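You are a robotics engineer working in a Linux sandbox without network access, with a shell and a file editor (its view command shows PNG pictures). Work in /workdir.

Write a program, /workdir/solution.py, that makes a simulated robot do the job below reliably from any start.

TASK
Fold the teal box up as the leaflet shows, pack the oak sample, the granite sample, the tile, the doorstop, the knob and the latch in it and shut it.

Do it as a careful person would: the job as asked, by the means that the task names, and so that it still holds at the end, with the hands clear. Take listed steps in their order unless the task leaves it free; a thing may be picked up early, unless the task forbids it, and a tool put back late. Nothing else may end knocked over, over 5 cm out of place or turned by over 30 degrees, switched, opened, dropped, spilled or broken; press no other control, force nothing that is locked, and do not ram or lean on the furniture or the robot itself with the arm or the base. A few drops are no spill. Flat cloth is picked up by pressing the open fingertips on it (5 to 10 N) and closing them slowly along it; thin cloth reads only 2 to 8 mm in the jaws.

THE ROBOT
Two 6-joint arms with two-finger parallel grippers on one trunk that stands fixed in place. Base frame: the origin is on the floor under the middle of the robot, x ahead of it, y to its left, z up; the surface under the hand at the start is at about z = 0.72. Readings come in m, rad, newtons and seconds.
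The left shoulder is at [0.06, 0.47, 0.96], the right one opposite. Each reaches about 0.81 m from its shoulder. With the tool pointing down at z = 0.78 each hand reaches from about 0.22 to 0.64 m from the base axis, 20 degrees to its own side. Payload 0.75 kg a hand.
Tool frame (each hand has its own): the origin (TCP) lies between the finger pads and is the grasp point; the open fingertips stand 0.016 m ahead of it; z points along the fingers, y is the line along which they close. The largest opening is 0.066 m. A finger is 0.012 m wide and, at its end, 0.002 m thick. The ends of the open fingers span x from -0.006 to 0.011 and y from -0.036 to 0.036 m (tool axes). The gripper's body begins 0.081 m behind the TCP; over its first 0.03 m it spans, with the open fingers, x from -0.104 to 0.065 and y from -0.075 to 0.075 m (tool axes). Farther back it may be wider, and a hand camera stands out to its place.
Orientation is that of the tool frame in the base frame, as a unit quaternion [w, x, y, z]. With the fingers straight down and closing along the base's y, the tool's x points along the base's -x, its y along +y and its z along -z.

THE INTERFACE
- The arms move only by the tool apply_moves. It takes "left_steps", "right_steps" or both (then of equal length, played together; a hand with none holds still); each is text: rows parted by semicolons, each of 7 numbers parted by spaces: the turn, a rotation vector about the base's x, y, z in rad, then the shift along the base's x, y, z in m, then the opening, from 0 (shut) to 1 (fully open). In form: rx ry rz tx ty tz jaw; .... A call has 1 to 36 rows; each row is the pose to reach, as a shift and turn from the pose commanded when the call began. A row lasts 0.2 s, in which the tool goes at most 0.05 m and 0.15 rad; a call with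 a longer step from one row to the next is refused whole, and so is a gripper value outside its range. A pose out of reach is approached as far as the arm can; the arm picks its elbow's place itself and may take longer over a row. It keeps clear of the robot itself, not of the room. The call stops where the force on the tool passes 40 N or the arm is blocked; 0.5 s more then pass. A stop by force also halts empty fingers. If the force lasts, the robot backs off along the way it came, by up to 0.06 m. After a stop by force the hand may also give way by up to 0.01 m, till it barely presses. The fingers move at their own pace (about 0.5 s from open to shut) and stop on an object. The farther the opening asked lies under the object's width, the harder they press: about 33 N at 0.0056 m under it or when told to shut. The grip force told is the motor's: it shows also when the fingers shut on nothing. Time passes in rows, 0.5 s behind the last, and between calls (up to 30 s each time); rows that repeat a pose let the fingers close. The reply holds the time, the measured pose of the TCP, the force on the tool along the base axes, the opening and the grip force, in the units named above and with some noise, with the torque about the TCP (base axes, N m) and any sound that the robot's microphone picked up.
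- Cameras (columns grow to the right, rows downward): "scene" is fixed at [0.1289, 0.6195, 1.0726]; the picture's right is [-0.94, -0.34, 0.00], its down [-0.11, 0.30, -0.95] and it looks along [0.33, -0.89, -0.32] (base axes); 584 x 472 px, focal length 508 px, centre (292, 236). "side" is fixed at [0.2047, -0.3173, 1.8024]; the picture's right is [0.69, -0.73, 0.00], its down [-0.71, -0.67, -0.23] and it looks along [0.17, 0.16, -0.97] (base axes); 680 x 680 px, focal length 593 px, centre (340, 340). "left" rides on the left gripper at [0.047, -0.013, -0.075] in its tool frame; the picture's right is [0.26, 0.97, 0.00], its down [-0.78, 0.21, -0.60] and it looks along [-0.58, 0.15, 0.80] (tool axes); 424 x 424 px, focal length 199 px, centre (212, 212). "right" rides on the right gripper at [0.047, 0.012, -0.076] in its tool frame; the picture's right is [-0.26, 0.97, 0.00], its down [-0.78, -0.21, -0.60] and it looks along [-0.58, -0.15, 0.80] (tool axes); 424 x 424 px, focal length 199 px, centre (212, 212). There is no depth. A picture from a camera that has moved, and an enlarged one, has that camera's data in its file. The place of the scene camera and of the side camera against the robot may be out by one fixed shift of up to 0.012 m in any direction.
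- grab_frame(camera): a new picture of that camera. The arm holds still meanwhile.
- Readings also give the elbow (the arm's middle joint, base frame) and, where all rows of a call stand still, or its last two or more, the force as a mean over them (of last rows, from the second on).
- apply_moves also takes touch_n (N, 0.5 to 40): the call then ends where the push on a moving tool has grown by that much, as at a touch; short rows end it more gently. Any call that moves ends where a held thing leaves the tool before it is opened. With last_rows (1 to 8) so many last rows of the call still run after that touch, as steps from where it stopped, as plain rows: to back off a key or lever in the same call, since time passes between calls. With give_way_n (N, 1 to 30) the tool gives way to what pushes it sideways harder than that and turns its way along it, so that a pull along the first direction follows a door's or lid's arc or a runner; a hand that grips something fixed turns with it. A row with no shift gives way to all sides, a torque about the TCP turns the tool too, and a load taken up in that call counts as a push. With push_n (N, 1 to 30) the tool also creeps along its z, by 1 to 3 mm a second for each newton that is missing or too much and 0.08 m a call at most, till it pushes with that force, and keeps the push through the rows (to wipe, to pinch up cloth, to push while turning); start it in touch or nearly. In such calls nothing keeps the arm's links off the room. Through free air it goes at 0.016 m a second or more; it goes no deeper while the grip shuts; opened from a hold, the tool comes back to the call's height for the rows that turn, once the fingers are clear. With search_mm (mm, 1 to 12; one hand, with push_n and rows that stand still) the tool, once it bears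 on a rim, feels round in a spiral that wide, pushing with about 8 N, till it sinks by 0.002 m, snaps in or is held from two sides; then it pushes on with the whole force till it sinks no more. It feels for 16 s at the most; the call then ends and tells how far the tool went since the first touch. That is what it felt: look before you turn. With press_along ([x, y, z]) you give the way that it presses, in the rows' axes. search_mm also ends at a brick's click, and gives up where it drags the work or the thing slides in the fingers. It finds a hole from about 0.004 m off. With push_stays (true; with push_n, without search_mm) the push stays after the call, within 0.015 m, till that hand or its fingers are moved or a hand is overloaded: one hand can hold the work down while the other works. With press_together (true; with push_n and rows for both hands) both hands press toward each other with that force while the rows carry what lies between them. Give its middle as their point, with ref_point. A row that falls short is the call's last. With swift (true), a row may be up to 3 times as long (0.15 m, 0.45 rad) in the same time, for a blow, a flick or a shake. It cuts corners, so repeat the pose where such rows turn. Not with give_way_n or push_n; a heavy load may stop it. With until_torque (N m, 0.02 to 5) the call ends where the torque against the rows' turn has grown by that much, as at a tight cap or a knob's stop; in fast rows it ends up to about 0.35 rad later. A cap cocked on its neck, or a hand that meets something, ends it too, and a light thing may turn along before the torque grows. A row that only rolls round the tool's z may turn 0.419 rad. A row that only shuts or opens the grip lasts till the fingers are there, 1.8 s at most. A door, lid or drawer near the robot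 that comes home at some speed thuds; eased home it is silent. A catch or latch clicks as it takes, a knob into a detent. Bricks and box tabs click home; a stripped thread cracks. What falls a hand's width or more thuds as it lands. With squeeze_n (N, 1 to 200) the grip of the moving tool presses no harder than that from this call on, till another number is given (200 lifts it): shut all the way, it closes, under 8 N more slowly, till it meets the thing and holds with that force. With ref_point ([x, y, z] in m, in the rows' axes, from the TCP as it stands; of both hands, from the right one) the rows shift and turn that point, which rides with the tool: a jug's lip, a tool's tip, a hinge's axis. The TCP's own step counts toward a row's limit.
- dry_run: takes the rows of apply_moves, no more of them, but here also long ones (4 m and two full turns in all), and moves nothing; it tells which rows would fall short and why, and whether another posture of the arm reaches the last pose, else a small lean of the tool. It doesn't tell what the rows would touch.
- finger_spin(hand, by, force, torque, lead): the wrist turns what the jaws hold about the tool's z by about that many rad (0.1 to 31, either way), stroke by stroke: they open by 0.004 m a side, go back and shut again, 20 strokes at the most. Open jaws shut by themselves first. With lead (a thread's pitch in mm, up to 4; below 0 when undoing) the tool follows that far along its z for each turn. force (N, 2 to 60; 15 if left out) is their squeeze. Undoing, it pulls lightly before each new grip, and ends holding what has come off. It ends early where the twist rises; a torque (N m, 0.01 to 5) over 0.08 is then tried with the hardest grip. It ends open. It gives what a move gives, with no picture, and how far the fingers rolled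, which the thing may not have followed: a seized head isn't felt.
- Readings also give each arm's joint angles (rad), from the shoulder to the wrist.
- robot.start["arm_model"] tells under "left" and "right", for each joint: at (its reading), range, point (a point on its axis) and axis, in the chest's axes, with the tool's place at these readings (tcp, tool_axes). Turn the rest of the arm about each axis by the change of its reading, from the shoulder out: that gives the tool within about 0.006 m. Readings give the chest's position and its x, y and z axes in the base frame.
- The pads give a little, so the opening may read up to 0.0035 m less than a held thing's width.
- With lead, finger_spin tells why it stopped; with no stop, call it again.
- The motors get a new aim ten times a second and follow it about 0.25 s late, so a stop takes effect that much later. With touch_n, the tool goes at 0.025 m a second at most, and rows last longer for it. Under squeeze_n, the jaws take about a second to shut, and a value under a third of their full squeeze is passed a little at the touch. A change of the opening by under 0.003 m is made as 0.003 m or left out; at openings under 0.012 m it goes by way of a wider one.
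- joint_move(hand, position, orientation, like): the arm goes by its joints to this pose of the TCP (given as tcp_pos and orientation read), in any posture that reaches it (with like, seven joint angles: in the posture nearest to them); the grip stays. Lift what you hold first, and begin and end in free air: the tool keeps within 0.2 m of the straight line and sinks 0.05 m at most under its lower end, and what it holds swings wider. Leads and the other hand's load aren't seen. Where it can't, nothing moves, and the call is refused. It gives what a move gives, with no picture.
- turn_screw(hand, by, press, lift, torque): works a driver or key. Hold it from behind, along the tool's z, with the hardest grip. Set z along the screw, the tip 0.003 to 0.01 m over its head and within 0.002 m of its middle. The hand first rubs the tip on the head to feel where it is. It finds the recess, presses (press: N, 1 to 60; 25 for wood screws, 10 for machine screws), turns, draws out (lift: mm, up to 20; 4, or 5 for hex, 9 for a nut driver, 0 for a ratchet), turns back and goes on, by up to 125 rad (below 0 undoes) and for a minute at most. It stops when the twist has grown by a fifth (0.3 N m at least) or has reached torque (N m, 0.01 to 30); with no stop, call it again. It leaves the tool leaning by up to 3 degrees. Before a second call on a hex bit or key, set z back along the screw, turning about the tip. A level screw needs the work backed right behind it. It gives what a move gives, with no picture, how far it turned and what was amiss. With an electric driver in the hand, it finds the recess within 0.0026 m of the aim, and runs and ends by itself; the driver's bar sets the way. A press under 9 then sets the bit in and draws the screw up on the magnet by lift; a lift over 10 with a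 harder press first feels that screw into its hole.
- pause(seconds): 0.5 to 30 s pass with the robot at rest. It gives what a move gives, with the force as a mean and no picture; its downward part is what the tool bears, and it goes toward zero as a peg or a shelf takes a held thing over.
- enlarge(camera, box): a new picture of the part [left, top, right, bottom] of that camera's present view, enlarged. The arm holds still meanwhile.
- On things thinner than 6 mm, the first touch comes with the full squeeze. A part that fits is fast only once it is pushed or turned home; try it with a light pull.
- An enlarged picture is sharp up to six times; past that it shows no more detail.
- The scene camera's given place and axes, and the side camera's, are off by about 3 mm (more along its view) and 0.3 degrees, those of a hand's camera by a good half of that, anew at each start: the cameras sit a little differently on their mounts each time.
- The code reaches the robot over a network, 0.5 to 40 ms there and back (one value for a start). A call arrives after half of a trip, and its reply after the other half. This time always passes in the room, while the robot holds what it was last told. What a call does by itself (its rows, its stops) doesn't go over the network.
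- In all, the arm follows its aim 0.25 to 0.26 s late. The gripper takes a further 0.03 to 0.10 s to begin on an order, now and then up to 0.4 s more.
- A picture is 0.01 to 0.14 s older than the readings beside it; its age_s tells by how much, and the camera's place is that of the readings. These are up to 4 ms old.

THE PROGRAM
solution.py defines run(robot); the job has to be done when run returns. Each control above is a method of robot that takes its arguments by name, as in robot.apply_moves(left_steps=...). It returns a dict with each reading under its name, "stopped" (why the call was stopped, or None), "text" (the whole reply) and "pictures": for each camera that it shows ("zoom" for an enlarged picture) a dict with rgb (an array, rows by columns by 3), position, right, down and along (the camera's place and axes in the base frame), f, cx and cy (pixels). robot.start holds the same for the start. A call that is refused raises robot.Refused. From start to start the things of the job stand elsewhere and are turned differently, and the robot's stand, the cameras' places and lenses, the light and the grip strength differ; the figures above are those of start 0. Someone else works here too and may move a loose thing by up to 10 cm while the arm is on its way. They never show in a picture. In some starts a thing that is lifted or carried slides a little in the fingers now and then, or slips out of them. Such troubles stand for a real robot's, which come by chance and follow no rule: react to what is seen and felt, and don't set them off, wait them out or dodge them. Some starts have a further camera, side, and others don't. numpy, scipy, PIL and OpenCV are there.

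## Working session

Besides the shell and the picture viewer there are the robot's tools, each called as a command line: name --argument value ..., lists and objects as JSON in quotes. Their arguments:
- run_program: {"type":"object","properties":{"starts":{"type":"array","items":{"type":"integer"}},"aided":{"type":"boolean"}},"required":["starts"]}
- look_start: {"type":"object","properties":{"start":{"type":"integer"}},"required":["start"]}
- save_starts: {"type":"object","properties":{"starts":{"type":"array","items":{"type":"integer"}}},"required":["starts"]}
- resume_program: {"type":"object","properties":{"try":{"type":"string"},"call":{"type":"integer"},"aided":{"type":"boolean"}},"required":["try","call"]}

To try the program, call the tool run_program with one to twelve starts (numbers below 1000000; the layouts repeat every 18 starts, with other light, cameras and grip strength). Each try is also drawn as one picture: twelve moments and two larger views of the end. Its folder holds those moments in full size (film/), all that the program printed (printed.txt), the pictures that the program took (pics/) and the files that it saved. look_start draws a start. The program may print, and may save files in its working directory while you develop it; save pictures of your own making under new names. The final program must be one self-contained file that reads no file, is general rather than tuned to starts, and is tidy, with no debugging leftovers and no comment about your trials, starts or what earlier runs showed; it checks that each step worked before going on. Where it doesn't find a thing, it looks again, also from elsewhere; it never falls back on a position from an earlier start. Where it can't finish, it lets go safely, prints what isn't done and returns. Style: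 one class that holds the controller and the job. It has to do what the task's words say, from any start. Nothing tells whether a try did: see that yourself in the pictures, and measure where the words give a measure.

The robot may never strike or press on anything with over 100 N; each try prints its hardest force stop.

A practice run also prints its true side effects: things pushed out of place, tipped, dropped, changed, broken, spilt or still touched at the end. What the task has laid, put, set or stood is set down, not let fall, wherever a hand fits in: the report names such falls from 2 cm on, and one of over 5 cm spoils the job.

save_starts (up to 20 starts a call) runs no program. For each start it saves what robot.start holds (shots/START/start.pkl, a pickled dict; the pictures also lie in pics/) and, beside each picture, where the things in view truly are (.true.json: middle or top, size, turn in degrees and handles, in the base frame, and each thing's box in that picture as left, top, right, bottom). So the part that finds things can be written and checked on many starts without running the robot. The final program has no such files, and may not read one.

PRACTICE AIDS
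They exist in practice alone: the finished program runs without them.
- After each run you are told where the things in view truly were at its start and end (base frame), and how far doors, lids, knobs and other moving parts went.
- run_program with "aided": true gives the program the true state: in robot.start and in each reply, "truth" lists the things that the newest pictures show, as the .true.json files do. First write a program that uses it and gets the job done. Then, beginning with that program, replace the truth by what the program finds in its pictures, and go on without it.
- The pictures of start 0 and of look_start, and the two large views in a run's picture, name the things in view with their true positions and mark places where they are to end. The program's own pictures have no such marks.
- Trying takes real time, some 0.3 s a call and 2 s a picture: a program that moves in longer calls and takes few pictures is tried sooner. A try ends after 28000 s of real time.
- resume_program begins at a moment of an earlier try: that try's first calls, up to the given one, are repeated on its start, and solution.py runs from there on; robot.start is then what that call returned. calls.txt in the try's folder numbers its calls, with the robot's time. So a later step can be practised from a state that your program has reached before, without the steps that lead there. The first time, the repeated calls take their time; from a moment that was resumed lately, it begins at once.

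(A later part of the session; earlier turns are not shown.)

```bash
cd /workdir/dev && cat g.py
```

```text
import collections
import contextlib
import itertools
from types import SimpleNamespace

import cv2
import numpy as np
from scipy.spatial import cKDTree
from scipy.spatial.transform import Rotation

# Lengths are in mm and angles in degrees; joint angles alone are in radians.
HANDS = ('left', 'right')
TABLE = 720.0
OPEN = 65.9
BASE = np.eye(4)


def vec(*values):
    return np.array(values, float)


def shift(x=0.0, y=0.0, z=0.0):
    frame = np.eye(4)
    frame[:3, 3] = x, y, z
    return frame


def spin(rotvec):
    frame = np.eye(4)
    frame[:3, :3] = Rotation.from_rotvec(rotvec).as_matrix()
    return frame


def turn(axis, degrees):
    """Turn about 'x', 'y' or 'z'; an array of angles gives an array of frames."""
    angle = np.radians(degrees)
    i, j = {'x': (1, 2), 'y': (2, 0), 'z': (0, 1)}[axis]
    frame = np.zeros(np.shape(angle) + (4, 4)) + np.eye(4)
    frame[..., i, i] = frame[..., j, j] = np.cos(angle)
    frame[..., j, i] = np.sin(angle)
    frame[..., i, j] = -np.sin(angle)
    return frame


def inverse(frame):
    return np.linalg.inv(frame)


def apply(frame, points):
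    return points @ np.swapaxes(frame[..., :3, :3], -1, -2) + (frame[..., None, :3, 3] if np.ndim(points) > 1 else frame[..., :3, 3])


def turn_between(a, b):
    return Rotation.from_matrix(b[:3, :3] @ a[:3, :3].T).as_rotvec()


def gap(a, b):
    """Distance and angle between two frames."""
    return np.linalg.norm(b[:3, 3] - a[:3, 3]), np.degrees(np.linalg.norm(turn_between(a, b)))


def blend(a, b, share):
    frame = spin(share * turn_between(a, b)) @ a
    frame[:3, 3] = a[:3, 3] + share * (b[:3, 3] - a[:3, 3])
    return frame


def sweep(first, last, step=10.0):
    return np.linspace(first, last, int(np.ceil(abs(last - first) / step)) + 1)


def grid_of(*ranges):
    return np.array(list(itertools.product(*ranges)), float)


def on_table(pose):
    """Frame of a place (x, y, yaw) on the table, or of an array of them."""
    pose = np.asarray(pose, float)
    frame = turn('z', pose[..., 2])
    frame[..., :2, 3] = pose[..., :2]
    frame[..., 2, 3] = TABLE
    return frame


# ---------------------------------------------------------------- the arms
# A hand's frame has the tool's axes and lies midway between the fingertips.
SHOULDER = {'left': vec(60, 470, 960), 'right': vec(60, -470, 960)}
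JOINT_SIGN = {'left': vec(-1, 1, 1, -1, 1, -1), 'right': np.ones(6)}
JOINT_AXES = 'zyyzyz'
LINKS = ((0, 0, 0), (59.5, 0, 300), (0, 0, 300), (0, 0, 0), (0, 0, 0), (0, 0, 199.8))
JOINT_LOW = vec(-3.05, -1.81, 0.30, -3.05, -1.83, -3.05)
JOINT_HIGH = vec(3.05, 1.22, 3.10, 3.05, 2.19, 3.05)
JOINT_STIFFNESS = vec(150, 300, 230, 25, 170, 15) * 1000  # N mm per rad
TIPS = shift(2, 0, 15)
DOWN = turn('y', 180)
ROLLS = (np.eye(4), turn('z', 180))
HAND_HULL = np.array(
    [(x, y, -65) for x in (-28, 28) for y in (-45, 45)]
    + [(x, y, z) for x in (-66, 63) for y in (-75, 75) for z in (-96, -126)]
    + [(-110, y, z) for y in (-30, 30) for z in (-100, -160)]
    + [(x, y, z) for x in (-35, 35) for y in (-35, 35) for z in (-155, -185, -215)], float)
OPEN_HULL = np.r_[HAND_HULL, [(0, side * (38 + 0.36 * back), -back) for side in (-1, 1) for back in (25, 45, 65, 85)]]
PLATE_FRONT, PLATE_TOP = 180.0, 833.0
NEAREST_LEAFLET = 540.0  # the hands keep short of this till the leaflet has been seen


def hand_gap(frames, width, points):
    """For each hand frame, how far the nearest of these points stays from the hand."""
    x, y, z = np.moveaxis(apply(inverse(frames), points), -1, 0)
    y, back = np.abs(y), -z
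    finger = np.maximum.reduce([np.abs(x) - 7 - 0.31 * back, y - width / 2 - 2 - 0.36 * back,
                                width / 2 + 0.07 * back - y, z, back - 96])
    rail = np.maximum.reduce([np.abs(x) - 65, y - 75, 96 - back, back - 128])
    wrist = np.maximum.reduce([np.abs(x + 25) - 85, y - 35, 96 - back, back - 240])
    return np.minimum(finger, np.minimum(rail, wrist)).min(-1)


def chain(hand, q):
    """Frames of the six joints and, last, of the hand."""
    frame, frames = shift(*SHOULDER[hand]), []
    for axis, angle, link in zip(JOINT_AXES, np.moveaxis(np.degrees(q), -1, 0), LINKS):
        frame = frame @ turn(axis, angle)
        frames.append(frame)
        frame = frame @ shift(*link)
    return np.array(frames + [frame @ TIPS])


def forward(hand, q):
    return chain(hand, q)[-1]


def backward(hand, frames):
    """Joint angles for hand frames, in both postures of the wrist (first axis)."""
    wrist = (frames @ inverse(shift(*LINKS[5]) @ TIPS))[..., :3, 3] - SHOULDER[hand]
    out, up = np.hypot(wrist[..., 0], wrist[..., 1]), wrist[..., 2]
    upper, lower, crook = np.hypot(59.5, 300), 300.0, np.arctan2(59.5, 300)
    bend = np.arccos(np.clip((out ** 2 + up ** 2 - upper ** 2 - lower ** 2) / (2 * upper * lower), -1, 1))
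    q1 = np.arctan2(wrist[..., 1], wrist[..., 0])
    q2 = np.arctan2(out, up) - np.arctan2(lower * np.sin(bend), upper + lower * np.cos(bend)) - crook
    q3 = bend + crook
    m = turn('y', -np.degrees(q2 + q3)) @ turn('z', -np.degrees(q1)) @ frames
    q4, q6 = np.arctan2(m[..., 1, 2], m[..., 0, 2]), np.arctan2(m[..., 2, 1], -m[..., 2, 0])
    q5 = np.arccos(np.clip(m[..., 2, 2], -1, 1))
    return np.stack([np.stack([q1, q2, q3, q4, q5, q6], -1),
                     np.stack([q1, q2, q3, q4 - np.copysign(np.pi, q4), -q5, q6 - np.copysign(np.pi, q6)], -1)])


def follow(hand, frame, like):
    """Joint angles for a frame near the posture `like`, with the wrist bent the same way."""
    return like + (backward(hand, frame)[int(like[4] < 0)] - like + np.pi) % (2 * np.pi) - np.pi


def joint_rates(hand, q):
    """For each joint, how the fingertips shift and the hand turns with it."""
    frames = chain(hand, q)
    axes = np.array([frame[:3, 'xyz'.index(axis)] for frame, axis in zip(frames, JOINT_AXES)])
    return np.c_[np.cross(axes, frames[6, :3, 3] - frames[:6, :3, 3]), axes]


def lowest(hand, q):
    frame = forward(hand, q)
    return min(frame[2, 3], apply(frame, HAND_HULL)[:, 2].min()) - TABLE


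def lift(hand, q, height):
    """Postures by which a hand goes about straight up, till no part of it is lower than this over the table."""
    path = [q]
    while len(path) < 14 and lowest(hand, q) < height:
        rates = joint_rates(hand, q) * vec(1, 1, 1, 150, 150, 150)
        q = q + np.linalg.solve(rates @ rates.T + 500 * np.eye(6), rates[:, 2] * 22)
        path.append(q := np.clip(q, JOINT_LOW + 0.04, JOINT_HIGH - 0.04))


# ---------------------------------------------------------------- the box
# Its frame lies on the table under the middle of the floor; y points to the front wall.
CARD = 3.0


def make_panels():
    """Each panel's parent, its hinge (x outward, z up) and its outline, all in the flat blank."""
    def whole(half):
        return half + [(-x, y) for x, y in half[::-1]]

    def hinge(x, y, heading):
        return shift(x, y, CARD / 2) @ turn('z', heading)

    panels = {
        'floor': (None, np.eye(4), whole([(96.5, -101.5), (96.5, 101.5)])),
        'front': ('floor', hinge(0, 101.5, 90), whole([(96.5, 101.5), (98, 107), (98, 150.5)])),
        'rim': ('front', hinge(0, 150.5, 90), whole([(93.8, 150.5), (93.8, 157.3)])),
        'inner': ('rim', hinge(0, 157.3, 90),
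                  whole([(93.8, 157.3), (91, 203.5), (71, 203.5), (69, 206.3), (38, 206.3), (36, 203.5)])),
        'back': ('floor', hinge(0, -101.5, -90), whole([(96.3, -151), (96.3, -101.5)])),
        'lid': ('back', hinge(0, -151, -90), whole([(92.5, -344), (92.5, -151)])),
        'tuck': ('lid', hinge(0, -343, -90), whole([(75.5, -385), (86, -343)]))}
    for mark, k in (('+', 1), ('-', -1)):
        def half(outline):
            return [(k * x, y) for x, y in outline[::k]]
        panels['side' + mark] = ('floor', hinge(k * 96.5, 0, 90 - 90 * k),
                                 half([(96.5, -99), (145.5, -99), (145.5, 99), (96.5, 99)]))
        panels['front ear' + mark] = ('side' + mark, hinge(k * 122, 98.2, 90),
                                      half([(100, 98.2), (143.7, 98.2), (143.7, 136.5), (134.5, 157), (100, 157)]))
        panels['back ear' + mark] = ('side' + mark, hinge(k * 122, -98.2, -90),
                                     half([(100, -155), (134.3, -155), (143.5, -135.5), (143.5, -98.2), (100, -98.2)]))
        panels['wing' + mark] = ('lid', hinge(k * 91, -255, 90 - 90 * k),
                                 half([(91, -337.5), (133, -321.5), (133, -202), (122, -181), (114, -170.5),
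                                       (107, -164), (100, -160), (91, -157.5)]))
    return {name: SimpleNamespace(parent=parent, hinge=frame, unhinge=inverse(frame), outline=np.array(outline, float))
            for name, (parent, frame, outline) in panels.items()}


PANELS = make_panels()
EARS = ('front ear-', 'back ear-', 'front ear+', 'back ear+')
SIDES, WINGS = ('side-', 'side+'), ('wing+', 'wing-')
TIPPED = 15.0  # an ear that stands this far off the table can be held by its edges
RAISED = 14.0  # a wall that stands this far off the table can be held by its faces
HANDLE = 33.0  # how far from its hinge a side wall is held to slide the box
LOCKED = {'front': 89.5, 'rim': 81, 'inner': 98, 'side+': 89, 'side-': 89}
SHUT = {'back': 90, 'lid': 92, 'tuck': 87, 'wing+': 88, 'wing-': 88}
# Rolling the front wall in: the outer fingertip's y and z, the hand's lean, its opening and its push.
ROLLING = ((190, 35, 55, 50, 0), (125, 33, 55, 50, 0), (105.5, 39.3, 55, 50, (0, -3, 0)), (105.5, 39.3, 35, 47, (0, -2, -2)),
           (105.5, 39.3, 15, 47, 4), (105, 28, 10, 44, 5), (105, 20, 4, 39, 5), (104, 15, -4, 29, 3), (103.5, 15, -3, 20, 0),
           (103, 17, 2, 10, 0))
# Swinging the lid over: the bends of the back wall and the lid, where the fingertip pushes, and from which angle.
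SWINGING = ((8, 0, 215, 50), (8, 0, 165, 50), (25, 0, 165, 50), (50, 0, 165, 55), (70, 0, 165, 60), (90, 0, 165, 65),
            (90, 20, 165, 65), (90, 35, 165, 65), (90, 50, 165, 65), (90, 60, 165, 65), (90, 66, 165, 66))
# Tucking in: the lid's bend (beyond its rest, and at least), the fingertip's place on it, the lean, and the gap.
FORK = 45.0
FORKING = ((0, 0, 182, 35, 40), (1, 0, 182, 35, 1), (3, 0, 149, 35, 1), (0, 75, 149, 35, 1), (0, 81, 149, 35, 1),
           (0, 82, 152, 20, 1), (0, 86, 160, 0, 1), (0, 90, 165, -5, 1))


def folded(bends):
    """For each panel, the frame that takes its flat outline to where these bends put it."""
    frames = {}
    for name, panel in PANELS.items():
        own = panel.hinge @ turn('y', -bends.get(name, 0.0)) @ panel.unhinge
        frames[name] = frames[panel.parent] @ own if panel.parent else own
    return frames


def crease(name, bends):
    """Frame of a panel's hinge, fixed to its parent."""
    return folded(bends)[PANELS[name].parent] @ PANELS[name].hinge


def facing(hinge, angle, out, along=0.0, off=0.0):
    """Hand that points at a hinge from `angle`, its tips `out` from it and `off` to the outer side."""
    return hinge @ turn('y', -angle) @ shift(out, along, -off) @ turn('y', -90) @ turn('z', 90)


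def along_outline(outline, step, height):
    edges = [np.linspace(a, b, int(np.linalg.norm(b - a) / step) + 1, endpoint=False)
             for a, b in zip(outline, np.roll(outline, -1, 0))]
    return np.insert(np.concatenate(edges), 2, height, axis=1)


def rim_points(bends, step=20.0):
    """Points all round every panel, in the box's frame."""
    return np.concatenate([apply(frame, along_outline(PANELS[name].outline, step, CARD / 2))
                           for name, frame in folded(bends).items()])


# ---------------------------------------------------------------- the things to pack
def oblong(length, width, middle=0.0):
    return np.array([(middle + x * length / 2, y * width / 2) for x, y in ((-1, -1), (1, -1), (1, 1), (-1, 1))])


def disc(diameter):
    angles = np.radians(np.arange(0, 360, 20))
    return diameter / 2 * np.c_[np.cos(angles), np.sin(angles)]


def kind(outline, height, width, slots, hold=0.0, ends=(), skews=(14, 26), domed=False):
    """A thing's grips are its turn in the hand, its width there, and how far askew the jaws may come to it."""
    round_ = len(outline) > 4
    grips = [(0, width, np.arange(0, 360, 20))] if round_ \
        else [(about, width, np.r_[0, skews, np.negative(skews)]) for about in (0, 180)] + [(about, 60, vec(0)) for about in ends]
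    return SimpleNamespace(outline=outline, height=height, slots=slots, hold=hold, round=round_, grips=grips,
                           domed=domed, radius=np.linalg.norm(outline, axis=1).max())


BLOCK = kind(oblong(60, 42), 18, 42, ((-50, 50), (-50, -54), (50, 50)), ends=(90, 270))
KINDS = {'oak sample': BLOCK, 'granite sample': BLOCK, 'tile': BLOCK,
         'doorstop': kind(disc(44), 22, 44, ((52, -62),), domed=True), 'knob': kind(disc(32), 22, 32, ((52, -10),)),
         'latch': kind(oblong(69, 44), 20, 20, ((0, -2),), hold=-8.0, skews=(14, 26, 38, 48))}
LEANS = vec(0, 10, 20, 30, 40, 50)
HOVER = 70.0
```

```bash
cd /workdir/dev && cat c.py
```

```text
class Slip(Exception):
    """A step went otherwise than it should; it can be tried again."""


class OutOfReach(Slip):
    """A hand did not get to where it should."""


class Stuck(Exception):
    """The job cannot go on."""


class BoxPacker:
    """Folds the mailer box, packs it and shuts it, going by what the cameras on the hands see."""

    # ------------------------------------------------------------ driving the arms
    def __init__(self, robot):
        self.robot = robot
        self.arms = {hand: SimpleNamespace(errors=np.zeros(12), offset=np.zeros(6), way=np.zeros(6), trim=np.zeros((2, 6)),
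                                           push=np.zeros(3), roll=ROLLS[0], jaw=OPEN) for hand in HANDS}
        self.place = vec(0, 0, 0)
        self.bends = dict.fromkeys(PANELS, 0.0)
        self.leaflet = on_table((NEAREST_LEAFLET, 0, 0)) @ np.diag((1, 9, 1, 1))
        self.table = None
        self.things = {}
        self.packed = {}
        self.clicks = 0
        self.doubts = []
        self.handling = False
        self.counted = False
        self.read(robot.start)
        for hand in HANDS:
            self.lose_track(hand)

    @property
    def box(self):
        return on_table(self.place)

    @property
    def locked(self):
        return self.clicks >= 2 and self.bends['front'] > 75

    def height(self, **bends):
        return max(rim_points({**self.bends, **bends})[:, 2].max(), 25)

    def read(self, reply):
        self.clicks += sum(line.count('click') for line in reply.get('text', '').splitlines() if line.startswith('heard'))
        for hand, arm in self.arms.items():
            if hand + '_tcp_pos' in reply:
                arm.q = np.delete(reply[hand + '_joint angles'], 2) * JOINT_SIGN[hand]
                arm.width, arm.force = reply[hand + '_width'] * 1000, reply[hand + '_force']
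        return reply

    def hand(self, hand):
        """Where a hand is, in the base frame."""
        return forward(hand, self.arms[hand].q + self.arms[hand].offset)

    def aim(self, hand):
        return forward(hand, self.arms[hand].want + self.arms[hand].offset)

    def lose_track(self, hand):
        """After a stop, an arm's command is only known to lie near its reading."""
        arm = self.arms[hand]
        arm.command, arm.want = forward(hand, arm.q) @ inverse(TIPS), arm.q
        arm.push, arm.lost = np.zeros(3), True

    def reset(self, hand, q):
        """Go by the joints to a posture, so that the command is known again."""
        arm, tcp = self.arms[hand], forward(hand, q) @ inverse(TIPS)
        before = arm.q
        reply = self.read(self.robot.joint_move(
            hand=hand, position=list(tcp[:3, 3] / 1000), like=list(np.insert(q * JOINT_SIGN[hand], 2, 0)),
            orientation=list(np.roll(Rotation.from_matrix(tcp[:3, :3]).as_quat(), 1))))
        self.lose_track(hand)
        if reply['stopped']:
            raise Slip(reply['stopped'])
        arm.command, arm.way, arm.lost = tcp, np.sign(arm.q - before), False

    def lead(self, hand, q):
        """How far the command has to lead the joints, against their friction and the wanted push."""
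        arm, frames, rates = self.arms[hand], chain(hand, q), joint_rates(hand, q)
        points, tips, along = frames[:6, :3, 3], frames[6, :3, 3], frames[6, :3, 2]
        weight = 1.2 * points[2] + 0.9 * (tips - 215 * along) + 1.1 * (tips - 125 * along) - 3.2 * points[1]
        load = -np.cross(rates[1, 3:], weight)[2] / 1040
        rising = vec(2.2, -4.5 * load, 1, 3.5, 3, 3) / 1000 + arm.trim[0]
        falling = vec(-2.2, -29.5 * load, -13, -2.5, -5, -4) / 1000 + arm.trim[1]
        return (rising * (1 + arm.way) + falling * (1 - arm.way)) / 2 + rates[:, :3] @ arm.push / JOINT_STIFFNESS

    def command(self, hand, q):
        arm = self.arms[hand]
        arm.way = np.clip(arm.way + (q - arm.want) / 0.0007, -1, 1)
        arm.want = q
        return forward(hand, q + self.lead(hand, q)) @ inverse(TIPS)

    def send(self, hand, commands, **options):
        """Play commanded frames of the TCP; tells whether one of them was out of reach."""
        arm, rows, short = self.arms[hand], [], False
        last = arm.command
        for command in commands:
            distance, angle = gap(last, command)
            count = int(max(distance / 48, angle / 8.2)) + 1
            rows += [blend(last, command, (i + 1) / count) for i in range(count)]
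            last = command
        for i in range(0, len(rows), 36):
            text = '; '.join(' '.join('%.5f' % value for value in (
                *turn_between(arm.command, row), *(row - arm.command)[:3, 3] / 1000, arm.jaw / OPEN))
                for row in rows[i:i + 36])
            reply = self.read(self.robot.apply_moves(**{hand + '_steps': text}, **options))
            arm.command = rows[i:i + 36][-1]
            short |= 'out of reach' in reply['text']
            if reply['stopped']:
                for either in HANDS:
                    self.lose_track(either)
                raise Slip(reply['stopped'])
        arm.lost |= short
        return short

    def move(self, hand, path, step=30.0, twist=6.0, push=None, settle=False, frame=None):
        """Take a hand through frames given in the box's frame; `push` is the force to end with."""
        arm = self.arms[hand]
        last, goals = self.aim(hand), []
        for goal in (self.box if frame is None else frame) @ np.reshape(path, (-1, 4, 4)) @ arm.roll:
            distance, angle = gap(last, goal)
            count = int(max(distance / step, angle / twist)) + 1
            goals += [blend(last, goal, (i + 1) / count) for i in range(count)]
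            last = goal
        pushes = [arm.push] * len(goals)
        if push is not None:
            push = self.box[:3, :3] @ (vec(0, 0, -push) if np.isscalar(push) else vec(*push))
            goals += goals[-1:] * (3 - len(goals))
            pushes = np.linspace(arm.push, push, len(goals) + 1)[1:]
        commands = []
        for goal, arm.push in zip(goals, pushes):
            q = follow(hand, goal, arm.want + arm.offset) - arm.offset
            for between in np.linspace(arm.want, q, int(np.abs(q - arm.want).max() / 0.18) + 2)[1:]:
                commands.append(self.command(hand, between))
        if self.send(hand, commands) and gap(self.hand(hand), self.aim(hand))[0] > 10:
            self.lose_track(hand)
            raise OutOfReach('a pose was out of reach')
        if settle:
            self.settle(hand)

    def settle(self, hand):
        """Work off what is left between a free hand and its aim."""
        arm = self.arms[hand]
        for _ in range(2):
            distance, angle = gap(self.hand(hand), self.aim(hand))
            if distance < 1.2 and angle < 0.8:
                return
            if distance > 9:
                raise Slip('the %s hand met something on its way' % hand)
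            error = arm.want - arm.q
            large = np.abs(error) > vec(1, 0.8, 1, 2.5, 2, 4) / 1000
            gain = np.where(error * arm.way > 0, 0.9, 0.5)
            arm.trim[(arm.way < 0) * 1, np.arange(6)] += np.clip(error, -0.008, 0.008) * large * gain
            arm.trim = np.clip(arm.trim, -0.012, 0.012)
            arm.way = np.where(large, np.sign(error), arm.way)
            self.send(hand, [self.command(hand, arm.want)])

    def press(self, hand, frame, newtons):
        """Press a hand down at a frame, till about this force is felt."""
        push = newtons / 4
        for _ in range(3):
            self.move(hand, frame, push=push)
            missing = newtons - self.arms[hand].force[2]
            if missing < 3:
                return
            push = min(push + 0.8 * missing, 30)

    def jaws(self, hand, width, squeeze=200):
        arm = self.arms[hand]
        arm.jaw = min(width, OPEN)
        self.send(hand, [arm.command], squeeze_n=squeeze)
        return arm.width

    def grip(self, hand, least, most, squeeze=200):
        """Shut the jaws on something that should be this thick."""
        if not least < self.jaws(hand, 0, squeeze) < most:
            raise Slip('the %s hand holds %.1f mm' % (hand, self.arms[hand].width))

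    def wait(self, seconds):
        self.read(self.robot.pause(seconds=seconds))

    def glide(self, hand, postures):
        if len(postures):
            self.send(hand, [self.command(hand, q - self.arms[hand].offset) for q in postures])

    def rise(self, hand, height):
        arm = self.arms[hand]
        arm.push = np.zeros(3)
        self.glide(hand, lift(hand, arm.want + arm.offset, height)[1:])

    def travel(self, hand, goal):
        """By the joints to a posture in the air, in an arc that is high enough to pass the box and the leaflet."""
        arm = self.arms[hand]
        if arm.lost:
            self.lose_track(hand)
            with contextlib.suppress(self.robot.Refused):
                self.reset(hand, arm.q - vec(0, 0.03, 0, 0, 0, 0))
        start = arm.want + arm.offset
        shares = np.linspace(0, 1, int(np.abs(goal - start).max() / 0.13) + 2)
        for arc in (0, 0.08, 0.16, 0.28, 0.4):
            path = start + np.outer(shares, goal - start)
            path[:, 1] -= arc * np.minimum(2 * np.sin(np.pi * shares), 1)
            points = apply(np.array([forward(hand, q) for q in path]), np.r_[HAND_HULL, [(0, 0, 10)]])
            margins = np.minimum(points[..., 2] - TABLE - self.height(), self.clearance(points)).min(1)
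            if np.all(margins > np.minimum(np.interp(shares, (0, 1), margins[[0, -1]]) - 4, 25)):
                break
        self.glide(hand, path[1:])
        if arm.lost or np.abs(arm.q - arm.want).max() > 0.4:
            self.reset(hand, arm.want)

    def choose_posture(self, hand, path, rolls):
        """The roll of the hand and the posture to begin a path in: roomy all along, and near the present one."""
        paths = np.array([path @ roll for roll in rolls])
        rooms, firsts = self.rooms(hand, paths), backward(hand, paths[:, 0])
        if rooms.max() < -8:
            raise Slip('there is no room for the %s hand' % hand)
        scores = np.minimum(rooms, 18) - np.abs(firsts - self.arms[hand].q).sum(-1)
        wrist, roll = np.unravel_index(scores.argmax(), scores.shape)
        return rolls[roll], firsts[wrist, roll]

    def approach(self, hand, path, width, frame=None, rolls=ROLLS):
        """Bring a hand from above to the first frame of a path."""
        arm, height = self.arms[hand], self.height() + 45
        roll, posture = self.choose_posture(hand, (self.box if frame is None else frame) @ np.array(path), rolls)
        self.rise(hand, height)
        arm.roll, arm.jaw = roll, min(width, OPEN)
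        descent = lift(hand, posture, height)[::-1]
        self.travel(hand, descent[0])
        self.glide(hand, descent[1:])

    def park(self, hand):
        spot = shift(300, 420 if hand == 'left' else -420, 1020)
        if gap(self.hand(hand), spot)[0] > 20:
            self.approach(hand, [spot @ DOWN], OPEN, BASE)

    def let_go(self):
        """Loosen both hands from whatever they touch and draw them back."""
        for hand, arm in self.arms.items():
            for _ in range(3):
                try:
                    if self.hand(hand)[2, 3] < TABLE + 260:
                        if arm.jaw < arm.width - 2:
                            self.jaws(hand, arm.width + 16)
                        away = shift(z=10) @ self.aim(hand) @ shift(z=-45)
                        if self.room(hand, away[None], ROLLS[:1]) > -5:
                            self.move(hand, away @ arm.roll, push=0, frame=BASE)
                        self.rise(hand, self.height() + 60)
                    break
                except Slip:
                    continue

    # ------------------------------------------------------------ finding room
    def clearance(self, points):
        """Distance of points from the leaflet, which leans back from its foot."""
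        ahead, aside, height = np.moveaxis(apply(inverse(self.leaflet), points), -1, 0)
        return np.maximum(0.8 * (0.73 * height - ahead), np.maximum(np.abs(aside) - 215, height - 270))

    def within_table(self, points):
        cells = np.clip((points[..., :2] - TABLE_CORNER) / TABLE_STEP, 0, vec(*self.table.shape[::-1]) - 1).astype(int)
        return self.table[cells[..., 1], cells[..., 0]]

    def rooms(self, hand, paths):
        """Least margin of paths (..., n, 4, 4) to the joints' limits, the robot's plate, the leaflet and the table.

        The first axis tells which way the wrist is bent. Where it is nearly straight, the rolls have little margin."""
        q = np.unwrap(backward(hand, paths), axis=-2) - self.arms[hand].offset
        joints = np.minimum(q - JOINT_LOW, JOINT_HIGH - q) * vec(100, 250, 100, 150, 100, 150)
        joints[..., 3::2] *= np.minimum(np.abs(q[..., 4:5]), 0.7)
        swing = np.abs(np.diff(q[..., 3], prepend=q[..., :1, 3])).max(-1)
        points = apply(paths, HAND_HULL)
        around = np.minimum(self.clearance(points), points[..., 2] - TABLE + 5).min((-1, -2))
        rooms = np.minimum(np.minimum(joints.min((-1, -2)), 25 * (2 - swing)), around)
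        near = (rooms > -15) & (points[..., 0].min((-1, -2)) < PLATE_FRONT + 45)
        x, _, z = np.moveaxis(apply(forward(hand, q[near]), OPEN_HULL), -1, 0)  # the robot goes by its own readings
        rooms[near] = np.minimum(rooms[near], np.maximum(x - PLATE_FRONT, z - PLATE_TOP).min((-1, -2)) + 4)
        return rooms

    def room(self, hand, paths, rolls=ROLLS):
        return np.max([self.rooms(hand, paths @ roll) for roll in rolls], (0, 1))

    def in_tray(self, place):
        return np.abs(apply(inverse(self.box), vec(*place[:2], TABLE))[:2]).max() < 96

    def gaps_to(self, places, points):
        """How far the low parts of the box, at these places, stay from points of the table (last axis)."""
        rim = rim_points(self.bends)
        local = apply(inverse(on_table(places)), np.insert(points, 2, TABLE, 1))[..., :2]
        apart = cKDTree(rim[rim[:, 2] < 35, :2]).query(local, distance_upper_bound=120)[0]
        return np.where(np.abs(local).max(-1) < 100, 0, apart)

    def box_room(self, places, support=(), among_things=True):
        """Least margin of the box at these places to what is around it; the panels named need the table under them."""
        frames = on_table(places)
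        points = apply(frames, rim_points(self.bends))
        room = np.minimum(self.clearance(points), np.where(points[..., 2] > TABLE + 30, points[..., 0] - PLATE_FRONT, 99)).min(-1)
        for name, place in self.things.items() if among_things else ():
            if not self.in_tray(place):
                room = np.minimum(room, self.gaps_to(places, place[None, :2])[:, 0] - KINDS[name].radius)
        corners = np.concatenate([PANELS[name].outline for name in ('floor', *support)])
        return np.minimum(room, self.within_table(apply(frames, np.insert(corners, 2, 0, 1))).min(-1) + 15)

    def room_for(self, places, needs, support=(), among_things=True):
        """Least margin at each place of the box, for these (hand, path) needs."""
        room = self.box_room(places, support, among_things)
        for hand, path in needs:
            good = room > -15
            room[good] = np.minimum(room[good], self.room(hand, on_table(places[good])[:, None] @ np.array(path)))
        return room

    def handles(self):
        """Grips on the side walls to slide the box by: the wall, the hand's angle, and the place along the wall."""
        if self.bends['back'] > 45:
            return {}
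        sides = [side for side in SIDES if self.bends[side] > 60] or [side for side in SIDES if self.bends[side] > RAISED]
        return {(side, angle, along): facing(PANELS[side].hinge, angle, HANDLE, along)
                for side in sides for angle in [max(65, self.bends[side])] for along in (0, -45, 45)}

    def routes(self, place):
        """Ways for the box to a place: straight, or with one part of the change made first or last."""
        for first in ((0.5, 0.5, 0.5), (1, 0, 0), (0, 1, 0), (1, 1, 0), (0, 0, 1), (1, 0, 1), (0, 1, 1)):
            corners = (self.place, self.place + (place - self.place) * first, place)
            yield np.concatenate([np.linspace(a, b, int(np.abs((b - a) * (1, 1, 3)).max() / 20) + 2)
                                  for a, b in zip(corners, corners[1:])])

    def plan_slide(self, needs, support, handles, among_things=True):
        """The route and the handle that give these needs the most room; no route if the box stands well enough."""
        plan = SimpleNamespace(route=None, room=self.room_for(self.place[None], needs, support, among_things)[0])
        if plan.room > 8.5 or not handles:
            return plan
        places = grid_of(range(270, 561, 10), range(-680, 61, 20), range(-56, 57, 8))
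        rooms = np.concatenate([self.room_for(part, needs, support, among_things) for part in np.array_split(places, 8)])
        scores = np.minimum(rooms, 28) - np.linalg.norm((places - self.place) * (1, 1, 3), axis=1) / 80
        best = plan.room + 3
        for i in np.argsort(-scores)[:60]:
            for route in self.routes(places[i]):
                if scores[i] <= best:
                    return plan
                passing = self.box_room(route, (), among_things)
                score = scores[i] + 3 * min(passing.min() - min(passing[0], 6) + 1, 0)
                for key, handle in handles.items() if score > best else ():
                    path = on_table(route) @ handle
                    path = np.r_[path[:1] @ shift(z=-50), path, path[-1:] @ shift(z=-50)]
                    carried = min(score, 3 * self.room('right', path))
                    if carried > best:
                        best, plan = carried, SimpleNamespace(route=route, room=rooms[i] + carried - scores[i], key=key,
                                                              handle=handle, path=inverse(self.box) @ path[1:-1])
        return plan

    def slide(self, plan):
        """Slide the box along a route, by the handle that the right hand holds."""
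        route = plan.route + np.linspace(self.place - plan.route[0], 0, len(plan.route))
        frames = on_table(route) @ plan.handle
        try:
            self.move('right', shift(z=1) @ frames, step=21, twist=7, frame=BASE)
            self.place = route[-1]
        except OutOfReach:
            self.place = route[max(np.argmin([gap(frame, self.hand('right'))[0] for frame in frames]) - 1, 0)]
        self.move('right', plan.handle)

    def make_room(self, needs, support=()):
        """Slide the box to where the hands can do what comes next; things that lie in its way are set aside."""
        for _ in range(2):
            plan = self.plan_slide(needs, support, self.handles())
            if plan.room < 6 and self.things:
                free = self.plan_slide(needs, support, self.handles(), among_things=False)
                if free.route is not None and free.room > plan.room + 4:
                    self.clear_way(free.route)
                    plan = self.plan_slide(needs, support, self.handles())
            if plan.route is None:
                return
            side, angle, along = plan.key
            self.watch('left')
            self.take_flap(side, angle, 49, HANDLE, plan.path, along)
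            self.slide(plan)
            self.jaws('right', 22)
            self.move('right', plan.handle @ shift(z=-50))
            self.survey({side: max(self.bends[side], 32)})
            if self.room_for(self.place[None], needs, support)[0] > 3:
                return
```

```bash
cd /workdir/dev && cat l.py j.py
```

```text
    # ------------------------------------------------------------ looking
    def state(self):
        return np.r_[self.place, [self.bends[name] for name in NAMES], self.arms['left'].errors, self.arms['right'].errors]

    def adopt(self, state):
        self.place, self.bends = state[PLACE], dict(zip(NAMES, state[BENDS]))
        if self.bends['front'] > 75:  # the front wall stays upright only when it is rolled in
            self.bends.update(rim=LOCKED['rim'], inner=LOCKED['inner'])

    def view(self, hand, part=None):
        """A picture by a hand's camera, or an enlarged one of a part of its view."""
        reply = self.robot.grab_frame(camera=hand) if part is None else self.robot.enlarge(camera=hand, box=part)
        view = make_view(self.read(reply)['pictures'][hand if part is None else 'zoom'], hand, self.arms[hand].q)
        set_camera(view, self.arms[hand].errors)
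        return view

    def close_up(self, hand):
        """An enlarged picture of the part of a hand's view that holds the box."""
        arm = self.arms[hand]
        lens = SimpleNamespace(hand=hand, q=arm.q, **arm.lens)
        set_camera(lens, arm.errors)
        pixels = project(lens, apply(self.box, rim_points(self.bends)))
        size = min(arm.fingers.shape)
        half = np.clip(np.ptp(pixels, axis=0).max() / 2 + 25, 40, size / 2)
        middle = np.clip((pixels.min(0) + pixels.max(0)) / 2, half, size - half)
        return self.view(hand, [int(value) for value in (*middle - half, *middle + half)])

    def point_at(self, hand, tips, target, across, rolls=ROLLS):
        """Hold an open hand at `tips`, pointing at a target; its picture's width lies along the heading `across`."""
        along = (target - tips) / np.linalg.norm(target - tips)
        side = np.cross(turn('z', across)[:3, 0], along)
        side /= np.linalg.norm(side)
        frame = shift(*tips)
        frame[:3, :3] = np.c_[side, np.cross(along, side), along]
        if self.room(hand, frame[None], rolls) < 3:
            return False
        distance, angle = gap(self.hand(hand), frame @ self.arms[hand].roll)
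        if distance > 30 or angle > 6 or self.arms[hand].width < OPEN - 2:
            self.approach(hand, [frame], OPEN, BASE, rolls)
        return True

    def watch(self, hand, aside=0.0):
        """Hold a hand well away on its own side, looking at the box."""
        target = vec(*apply(self.box, vec(0, -40, 0))[:2], TABLE + 20)
        y = max(self.place[1] + 430, 180) if hand == 'left' else min(self.place[1] - 430, -400)
        for x in (340 + aside, 380, 420):
            if self.point_at(hand, vec(x, y, TABLE + 310), target, 0):
                return
        self.park(hand)

    def overlook(self, hand, target, aside=0.0):
        """Hold a hand high over a point of the table, or as near there as it gets."""
        out = target[:2] + (aside - 30, 0) - SHOULDER[hand][:2]
        for reach in (460, 420, 380, 340):
            tips = SHOULDER[hand][:2] + out * min(1, reach / np.linalg.norm(out))
            if self.point_at(hand, vec(max(tips[0], 270), tips[1], TABLE + 330), vec(*target[:2], TABLE), self.place[2] + 90):
                return

    def survey(self, expected=None):
        """Look at the box with both hands, from elsewhere too if need be; the bends named may have changed so."""
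        loose, earlier, guess = expected or {}, self.state(), self.state()
        guess[BENDS] = [loose.get(name, self.bends[name]) for name in NAMES]
        for aside in (0, 90, -60):
            for hand in HANDS:
                self.rise(hand, max(self.height(), self.height(**loose)) + 45)
            self.watch('left', aside)
            self.overlook('right', apply(self.box, vec(0, -50, 0)), aside)
            views = [self.view('right'), self.view('left') if aside else self.close_up('left')]
            found = max((match(views, start, loose, (42, 42, 12)) for start in (guess, earlier)),
                        key=lambda result: result.merit)
            for start, names, ranges in ((guess, loose, (150, 150, 42)), (None, NAMES[1:], (24, 24, 6))):
                if found.agreement < 0.93:
                    start = np.r_[found.state[:BENDS.stop], guess[BENDS.stop:]] if start is None else start
                    found = max(found, match(views, start, names, ranges), key=lambda result: result.merit)
            if found.agreement > 0.85:
                return self.adopt(found.state)
        raise Stuck('the box is not to be made out')

    def glance(self, hand, *names, held=0.0):
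        """From just over the work, take the box's place as this hand sees it; past a thing of radius `held`, only check it."""
        view, guess, tips = self.view(hand), self.state(), self.hand(hand)[:3, 3]
        size = 1.3 * held * view.f / np.linalg.norm(tips - view.camera[:3, 3])
        cv2.circle(view.shows, project(view, tips).astype(int), int(size), 0, -1)
        bends = [4.0 if name in names else 0.7 * (name != 'floor') for name in NAMES]
        state = fit([view], guess, guess, spreads((1.5, 1.5, 0.4), bends, np.zeros(12)), (8, 5, 3, 2, 2))[0]
        (fine, _), (rough, count) = (agreement([view], state_frames(state), slack) for slack in (3, 15))
        if max(fine, rough) < 0.65 and count > 15 and all(np.linalg.norm(tips - spot) > 12 for spot in self.doubts):
            self.doubts.append(tips)  # a view that has misled once is not heeded again
            raise Slip('the box is not where it was')
        if not held:
            self.adopt(state)

    def spot(self, hand, name):
        """Find a thing again in one hand's view; its turn is given nearest to the one known."""
        known, view = self.things[name], prepare(self.view(hand), self.arms[hand].fingers)
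        found = find_things([view], [name], known[:2] - 62, known[:2] + 62)
        if name not in found:
            raise Slip('the %s is not where it was' % name)
        place = found[name][0]
        if KINDS[name] is BLOCK:
            place[2] = known[2] + (place[2] - known[2] + 90) % 180 - 90
        else:
            place[2] = known[2] + (not KINDS[name].round) * ((place[2] - known[2] + 180) % 360 - 180)
        self.things[name] = place
        return place

    def calibrate(self, hand):
        """Learn an arm's errors from pictures of the flat blank, taken in many postures."""
        arm, views = self.arms[hand], []
        side = 1 if hand == 'left' else -1
        outline = apply(self.box, rim_points(self.bends))
        for i, (x, y, height, lean_x, lean_y) in enumerate(CALIBRATION_SPOTS):
            tips = vec(x, side * y, TABLE + height)
            ahead = tips + height * vec(lean_x, -side * lean_y, -1)
            target = outline[np.linalg.norm(outline - ahead, axis=1).argmin()].copy()
            target[2] = min(target[2], tips[2] - 0.7 * np.linalg.norm((target - tips)[:2]))
            if self.point_at(hand, tips, target, 90 * (i % 2), ROLLS[i // 2 % 2:][:1]) \
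                    or self.point_at(hand, tips, target, 90 * (i % 2)):
                views.append(self.view(hand))
        grey = usual_grey(views)
        arm.lens, arm.fingers = dict(mount=views[0].mount, f=views[0].f, centre=views[0].centre), finger_mask(grey)
        return [prepare(view, arm.fingers) for view in views], mount_shift(views[0], grey)

    def get_ready(self):
        """Find the blank, learn the arms' errors on it, and find the leaflet, the table and the things."""
        self.park('left')
        self.find_blank()
        prior = np.r_[self.place, np.zeros(len(self.state()) - 3)]
        spread, views = spreads((50, 50, 20), 0, UNKNOWN_ARM), []
        for hand in ('right', 'left'):
            more, (mount, misfit) = self.calibrate(hand)
            self.park(hand)
            if misfit < 0.7 and np.abs(mount).max() < 12:
                prior[ERRORS[hand]][6:9], spread[ERRORS[hand]][6:9] = mount, 0.6
            views += more
            state, offsets = fit(views, self.state(), prior, spread, (40, 30, 20, 12, 8, 5, 3, 2, 2))
            self.place = state[PLACE]
            for name, arm in self.arms.items():
                arm.errors = state[ERRORS[name]]
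                arm.offset = arm.errors[:6]
            if agreement(more, state_frames(state))[0] < 0.85:
                raise Stuck('the %s hand does not make out the blank' % hand)
        self.leaflet = on_table(find_leaflet([view for view in views if view.hand == 'right'])[0])
        self.table = table_map(views + self.look_for_things(views))

    def find_blank(self):
        for y in (-250, -50, -450):
            self.point_at('right', vec(340, min(y, -150), TABLE + 340), vec(400, y, TABLE), 90)
            view = self.view('right')
            self.place = search_place([view], self.bends, vec(400, y + 50, 0), (200, 300, 80), (25, 25, 8))
            state = fit([view], self.state(), self.state(), spreads((100, 100, 30), 0, UNKNOWN_ARM), (25, 15, 8, 5, 3))[0]
            share, count = agreement([view], state_frames(state))
            if share > 0.85 and count > 80:
                self.place, self.arms['right'].errors = state[PLACE], state[ERRORS['right']]
                return
        raise Stuck('the blank is not to be seen')

    def look_for_things(self, earlier=()):
        """Look the table over, and again from elsewhere, till every thing that is not packed has been found."""
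        views, wanted = [], [name for name in KINDS if name not in self.packed]
        for spots in SEARCH_SPOTS:
            for hand, x, y in spots:
                self.park(HANDS[hand == 'left'])
                self.overlook(hand, vec(x, y))
                views.append(prepare(self.view(hand), self.arms[hand].fingers))
            found = find_things([*earlier, *views], LOOKS, vec(150, -450), vec(800, 520))
            self.things = {name: found[name][0] for name in wanted if name in found}
            if len(self.things) == len(wanted):
                return views
        raise Stuck('not to be seen: ' + ', '.join(name for name in wanted if name not in self.things))

    # ------------------------------------------------------------ folding
    def take_hold(self, path, opening, *names, hand='right'):
        """Come to the first frame of a path, look, and go on to the second; `path` gives the frames afresh."""
        self.approach(hand, path(), opening)
        self.glance(hand, *names)
        self.move(hand, path()[:2], step=15, settle=True)
        return path()

    def hold_down(self, hand, path):
        self.approach(hand, path, 0)
        self.move(hand, shift(z=8) @ path[-1], settle=True)
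        self.press(hand, path[-1], 20)

    @staticmethod
    def ear_pinch(ear, angle, width, height=0.0):
        """The inner fingertip stands just behind an ear's hinge, the outer one beyond the ear's end."""
        inward = -5 * np.sign(PANELS[ear].hinge[0, 1] * PANELS[ear].hinge[0, 3])
        return facing(PANELS[ear].hinge @ shift(-3.2, inward, CARD / 2 + height), angle, 0, off=width / 2)

    def pinch_path(self, ear):
        return [self.ear_pinch(ear, 87.6, 63, 45)] + [self.ear_pinch(ear, angle, 60) for angle in sweep(88, 138)]

    def handiest_ear(self, ears):
        def room(ear):
            corners = apply(self.box, np.insert(PANELS[ear].outline, 2, 0, 1))
            return min(self.room('right', self.box @ self.pinch_path(ear)), self.within_table(corners).min() + 10, 30)
        return max(ears, key=room)

    def tip_ear(self, ear):
        """Tip a flat ear up by its end edge, so that it can be taken hold of."""
        arm = self.arms['right']
        self.make_room([('right', self.pinch_path(ear))], (ear,))
        self.approach('right', self.pinch_path(ear), OPEN)
        for level in (87.0, 85.5, 88.0, 84.0):
            self.glance('right')
            self.move('right', self.ear_pinch(ear, level, 64, 5), settle=True)
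            self.move('right', self.ear_pinch(ear, level, 64), push=8)
            if self.jaws('right', 0, squeeze=7) > 52:
                self.move('right', self.ear_pinch(ear, 93, arm.width), twist=0.5, push=16)
            for angle in (102, 120, 138):
                if arm.width > 45:
                    self.move('right', self.ear_pinch(ear, angle, arm.width), twist=2.4)
            if arm.width > 45:
                break
            self.move('right', shift(z=10) @ self.aim('right') @ arm.roll, push=0, frame=BASE)
            self.jaws('right', OPEN)
            self.move('right', self.pinch_path(ear)[0])
        else:
            raise Slip('the ear slid out from between the fingers')
        width = arm.width
        self.jaws('right', OPEN)
        self.move('right', self.ear_pinch(ear, 110, (width + OPEN) / 2))
        self.move('right', self.ear_pinch(ear, 110, OPEN, 45), push=0)

    @staticmethod
    def ear_edges(ear, angle, height=0.0, outward=0.0):
        """The fingers lie against the long edges of a tipped ear, whose side wall stands at `angle`."""
        hinge = PANELS[PANELS[ear].parent].hinge
        along = 126 * np.sign(hinge[1, 1] * PANELS[ear].hinge[1, 3])
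        return facing(hinge @ turn('y', -angle) @ shift(25.4 + outward, along, 4.5 + height), 90, 0)

    @staticmethod
    def wall_path(side, first=65, top=140):
        hinge = PANELS[side].hinge
        return [facing(hinge, first, 74, off=22)] + [facing(hinge, angle, 26) for angle in sweep(first, top)]

    def raise_side(self, ear):
        """Hold a tipped ear by its edges, take the blank to where there is room, and turn the side wall up a little."""
        side, lifting = PANELS[ear].parent, [self.ear_edges(ear, angle) for angle in sweep(0, 56)]
        plan = self.plan_slide([('right', lifting), ('right', self.wall_path(side))], (), {ear: lifting[0]})
        onward = [*plan.path, *plan.path[-1] @ inverse(lifting[0]) @ lifting] if plan.route is not None else lifting
        self.take_hold(lambda: [self.ear_edges(ear, 0, 45), lifting[0], *onward], 60)
        self.grip('right', 36, 48, squeeze=25)
        if plan.route is not None:
            self.slide(plan)
        self.move('right', lifting)
        self.wait(5)
        self.move('right', [self.ear_edges(ear, angle) for angle in sweep(46, 28)])
        self.jaws('right', 49)
        self.arms['right'].jaw = 58
        self.move('right', [self.ear_edges(ear, 28, 10, 3), self.ear_edges(ear, 28, 60, 3)], step=12)

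    def take_flap(self, name, angle, length, radius, path, along=0.0):
        """Shut the jaws on a flap's faces, `radius` from its hinge; the hand may point more steeply than the flap lies."""
        hinge, slant = PANELS[name].hinge, np.radians(angle - self.bends[name])
        out = (radius - 3 * np.sin(slant)) * np.cos(slant)
        outer, inner = length * np.sin(slant) + CARD / 2, out * np.tan(slant) - CARD / 2
        off = (outer + inner) / 2
        self.take_hold(lambda: [facing(hinge, angle, reach, along, off) for reach in (length + 25, out)] + list(path),
                       max(outer - inner + 10, 26), name)
        self.grip('right', 1.5, 26)
        self.move('right', facing(hinge, angle, radius, along), step=6)
        if self.arms['right'].width < 1.2:
            raise Slip('the %s has slid out of the fingers' % name)

    def stand_side(self, side):
        """Bend a side wall far past upright and hold it there, so that it springs back to about upright."""
        hinge, first = PANELS[side].hinge, max(65, self.bends[side])
        top = 140 if max(self.bends[ear] for ear in EARS if PANELS[ear].parent == side) < 50 else 92  # ears meet the floor
        path = self.wall_path(side, first, top)
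        self.make_room([('right', path)])
        self.take_flap(side, first, 49, 26, path[1:])
        self.move('right', path[1:])
        self.wait(20)
        self.move('right', [facing(hinge, angle, 26) for angle in sweep(top, 82)])
        self.jaws('right', 22)
        self.move('right', facing(hinge, 82, 74))

    def ear_grip(self, ear, angle, out=42.0, depth=14.0):
        """The hand comes down along the hinge of an upright ear and has it between the fingers."""
        hinge = crease(ear, self.bends)
        up = np.sign(hinge[2, 1])
        return hinge @ turn('y', -angle) @ shift(out, up * (21.7 - depth), 0) @ turn('x', 90 * up)

    def ear_path(self, ear):
        rest = self.bends[ear]
        return [self.ear_grip(ear, rest, depth=-35)] + [self.ear_grip(ear, angle) for angle in sweep(rest, 158)]

    def turn_ears(self, *ears):
        """Turn the ears of one side wall in, while the left hand holds the front flap down."""
        tips = shift(-55 if ears[0][-1] == '+' else 55, 183, CARD) @ turn('x', -35) @ DOWN @ turn('z', 90)
        hold = [shift(z=40) @ tips, tips]
        self.make_room([('left', hold)] + [('right', self.ear_path(ear)) for ear in ears], ('front', 'inner'))
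        self.hold_down('left', hold)
        for ear in ears:
            path = self.take_hold(lambda: self.ear_path(ear), 24, ear, PANELS[ear].parent)
            self.grip('right', 1.5, 9)
            self.move('right', path[2:], twist=8)
            self.wait(15)
            self.move('right', [self.ear_grip(ear, angle) for angle in sweep(158, 90)], twist=8)
            self.jaws('right', 16)
            self.move('right', self.ear_grip(ear, 90, depth=-30))
            self.bends[ear] = 89.0
        self.move('left', hold[0], push=0)

    @staticmethod
    def tipping(wall, grip, top):
        """A path that comes to a grip on the tray and tips the tray over a wall's hinge."""
        hinge = PANELS[wall].hinge
        return [grip @ shift(z=-55)] + [hinge @ turn('y', angle) @ inverse(hinge) @ grip for angle in sweep(0, top)]

    def tip_tray(self, path, newtons, seconds, opening):
        """The table bends the flat wall that the tray is tipped over, which then stands off it."""
        self.move('right', path[2:], push=newtons)
        self.wait(seconds)
        self.move('right', path[:0:-1], push=0)
        self.jaws('right', opening)
        self.move('right', path[0])

    def start_front(self):
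        def path():
            return self.tipping('front', self.ear_grip('front ear-', self.bends['front ear-'], 32, 28), 50)
        self.make_room([('right', path())], ('front',))
        frames = self.take_hold(path, 22, 'front ear-', 'side-')
        self.grip('right', 1.5, 9)
        self.tip_tray(frames, 10, 10, 16)

    def raise_front(self):
        """Take the whole front flap deep between the fingers and bring the front wall upright."""
        hinge = PANELS['front'].hinge
        path = [facing(hinge, angle, 34) for angle in sweep(45, 90)]
        self.make_room([('right', [facing(hinge, 45, 120, off=24)] + path)])
        self.take_flap('front', 45, 94, 43, path)
        self.jaws('right', 10)
        self.move('right', path[0], step=6)
        self.grip('right', 1.2, 6)
        self.move('right', path)
        self.wait(15)
        self.move('right', [facing(hinge, angle, 34) for angle in sweep(90, 50)])
        self.jaws('right', 30)
        self.move('right', facing(hinge, 50, 125))

    @staticmethod
    def rim_grip(front, rim, out=1.3):
        """The fingertips lie on the narrow rim, and the fingers keep the inner wall in line with it."""
        return facing(crease('rim', {'front': front}), rim, out)

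    def curl_path(self):
        front, rim = self.bends['front'], self.bends['rim']
        return [self.rim_grip(front, rim, 85), self.rim_grip(front - 1, rim)] \
            + [self.rim_grip(front - 6, angle) for angle in sweep(rim, 146 - front)]

    def curl_rim(self):
        """Bend the crease at the front wall's top, while the wall is kept low."""
        self.make_room([('right', self.curl_path())])
        path = self.take_hold(self.curl_path, 26, 'front')
        front = self.bends['front']
        self.grip('right', 1.5, 9)
        self.move('right', path[2:], push=5)
        self.wait(10)
        self.move('right', [self.rim_grip(front - 3, angle) for angle in sweep(141 - front, 50)], push=0)
        self.jaws('right', 24)
        self.move('right', self.rim_grip(front - 3, 50, 85))

    @staticmethod
    def astride(y, z, lean, width):
        """The fingers stand astride the front wall, the outer one's tip at y and z."""
        return facing(shift(0, y, z) @ turn('z', 90), 90 - lean, 0, off=-width / 2)

    def roll_in(self):
        """The right hand holds the floor down; the left one stands the front wall up and rolls its top over the ears."""
        tips = shift(0, -42, CARD) @ turn('x', 28) @ DOWN
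        hold = [shift(z=60) @ tips, tips]
        path = [self.astride(*key[:4]) for key in ROLLING]
        self.make_room([('left', path), ('right', hold)])
        self.hold_down('right', hold)
        self.approach('left', path, 50)
        self.glance('left', 'front', 'rim')
        for frame, (*_, width, push) in zip(path[1:], ROLLING[1:]):
            self.arms['left'].jaw = width
            if not self.rub('left', frame, push):
                self.press('right', tips, 20)
        self.seat_tabs('left')
        self.move('right', hold[0], push=0)

    def seat_tabs(self, hand):
        """Squeeze the front wall's layers together, so that the tabs get over their slots, and stroke them down."""
        for _ in range(3):
            width = self.jaws(hand, 0)
            if width < 9.6:
                break
            self.jaws(hand, width + 5)  # rocking the fingers lifts the tabs, which scrape on the floor
            self.rub(hand, self.astride(103.5, 15, -6, width + 4), 0)
            self.jaws(hand, 0)
            self.rub(hand, self.astride(103, 17, 5, (width + 9) / 2), 0)
        for height in (12, 7):
            self.jaws(hand, 0)
            self.jaws(hand, 0, squeeze=6)
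            self.rub(hand, self.astride(103, height, 0, 9), 8)
            if self.clicks >= 2:
                break
        self.jaws(hand, 24, squeeze=6)
        self.move(hand, self.astride(110, 90, 0, 24), push=0)

    def rub(self, hand, frame, push):
        """Move with the card between the fingers; the robot stops short of the end if the card gives way."""
        try:
            self.move(hand, frame, step=10, twist=4, push=push)
        except Slip as trouble:
            if 'left the tool' not in str(trouble):
                raise
            return False
        return True

    @staticmethod
    def front_grip(height=26.0):
        return facing(shift(0, 98.1, CARD / 2) @ turn('z', 90), 90, height)

    def lock_front(self):
        """Press on the front wall's top, so that its tabs click into their slots; if they don't, seat them anew."""
        press = [self.front_grip(height) @ turn('z', 90) for height in (75, 51)]
        pinch = [self.front_grip(80), self.front_grip(18)]
        hand = max(HANDS, key=lambda hand: self.room_for(self.place[None], [(hand, press), (hand, pinch)])[0])
        self.make_room([(hand, press), (hand, pinch)])
        self.park(HANDS[hand == 'left'])
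        self.approach(hand, press, OPEN)
        self.glance(hand, 'front')
        self.move(hand, shift(z=8) @ press[1], settle=True)
        self.press(hand, press[1], 25)
        self.move(hand, press[0], push=0)
        if not self.locked:
            self.take_hold(lambda: pinch, 46, hand=hand)
            self.seat_tabs(hand)

    def start_back(self):
        path = self.tipping('back', self.front_grip(), 75)
        self.make_room([('right', path)], ('back',))
        self.take_hold(lambda: path, 30)
        self.grip('right', 5, 11)
        self.tip_tray(path, 5, 5, 30)
```

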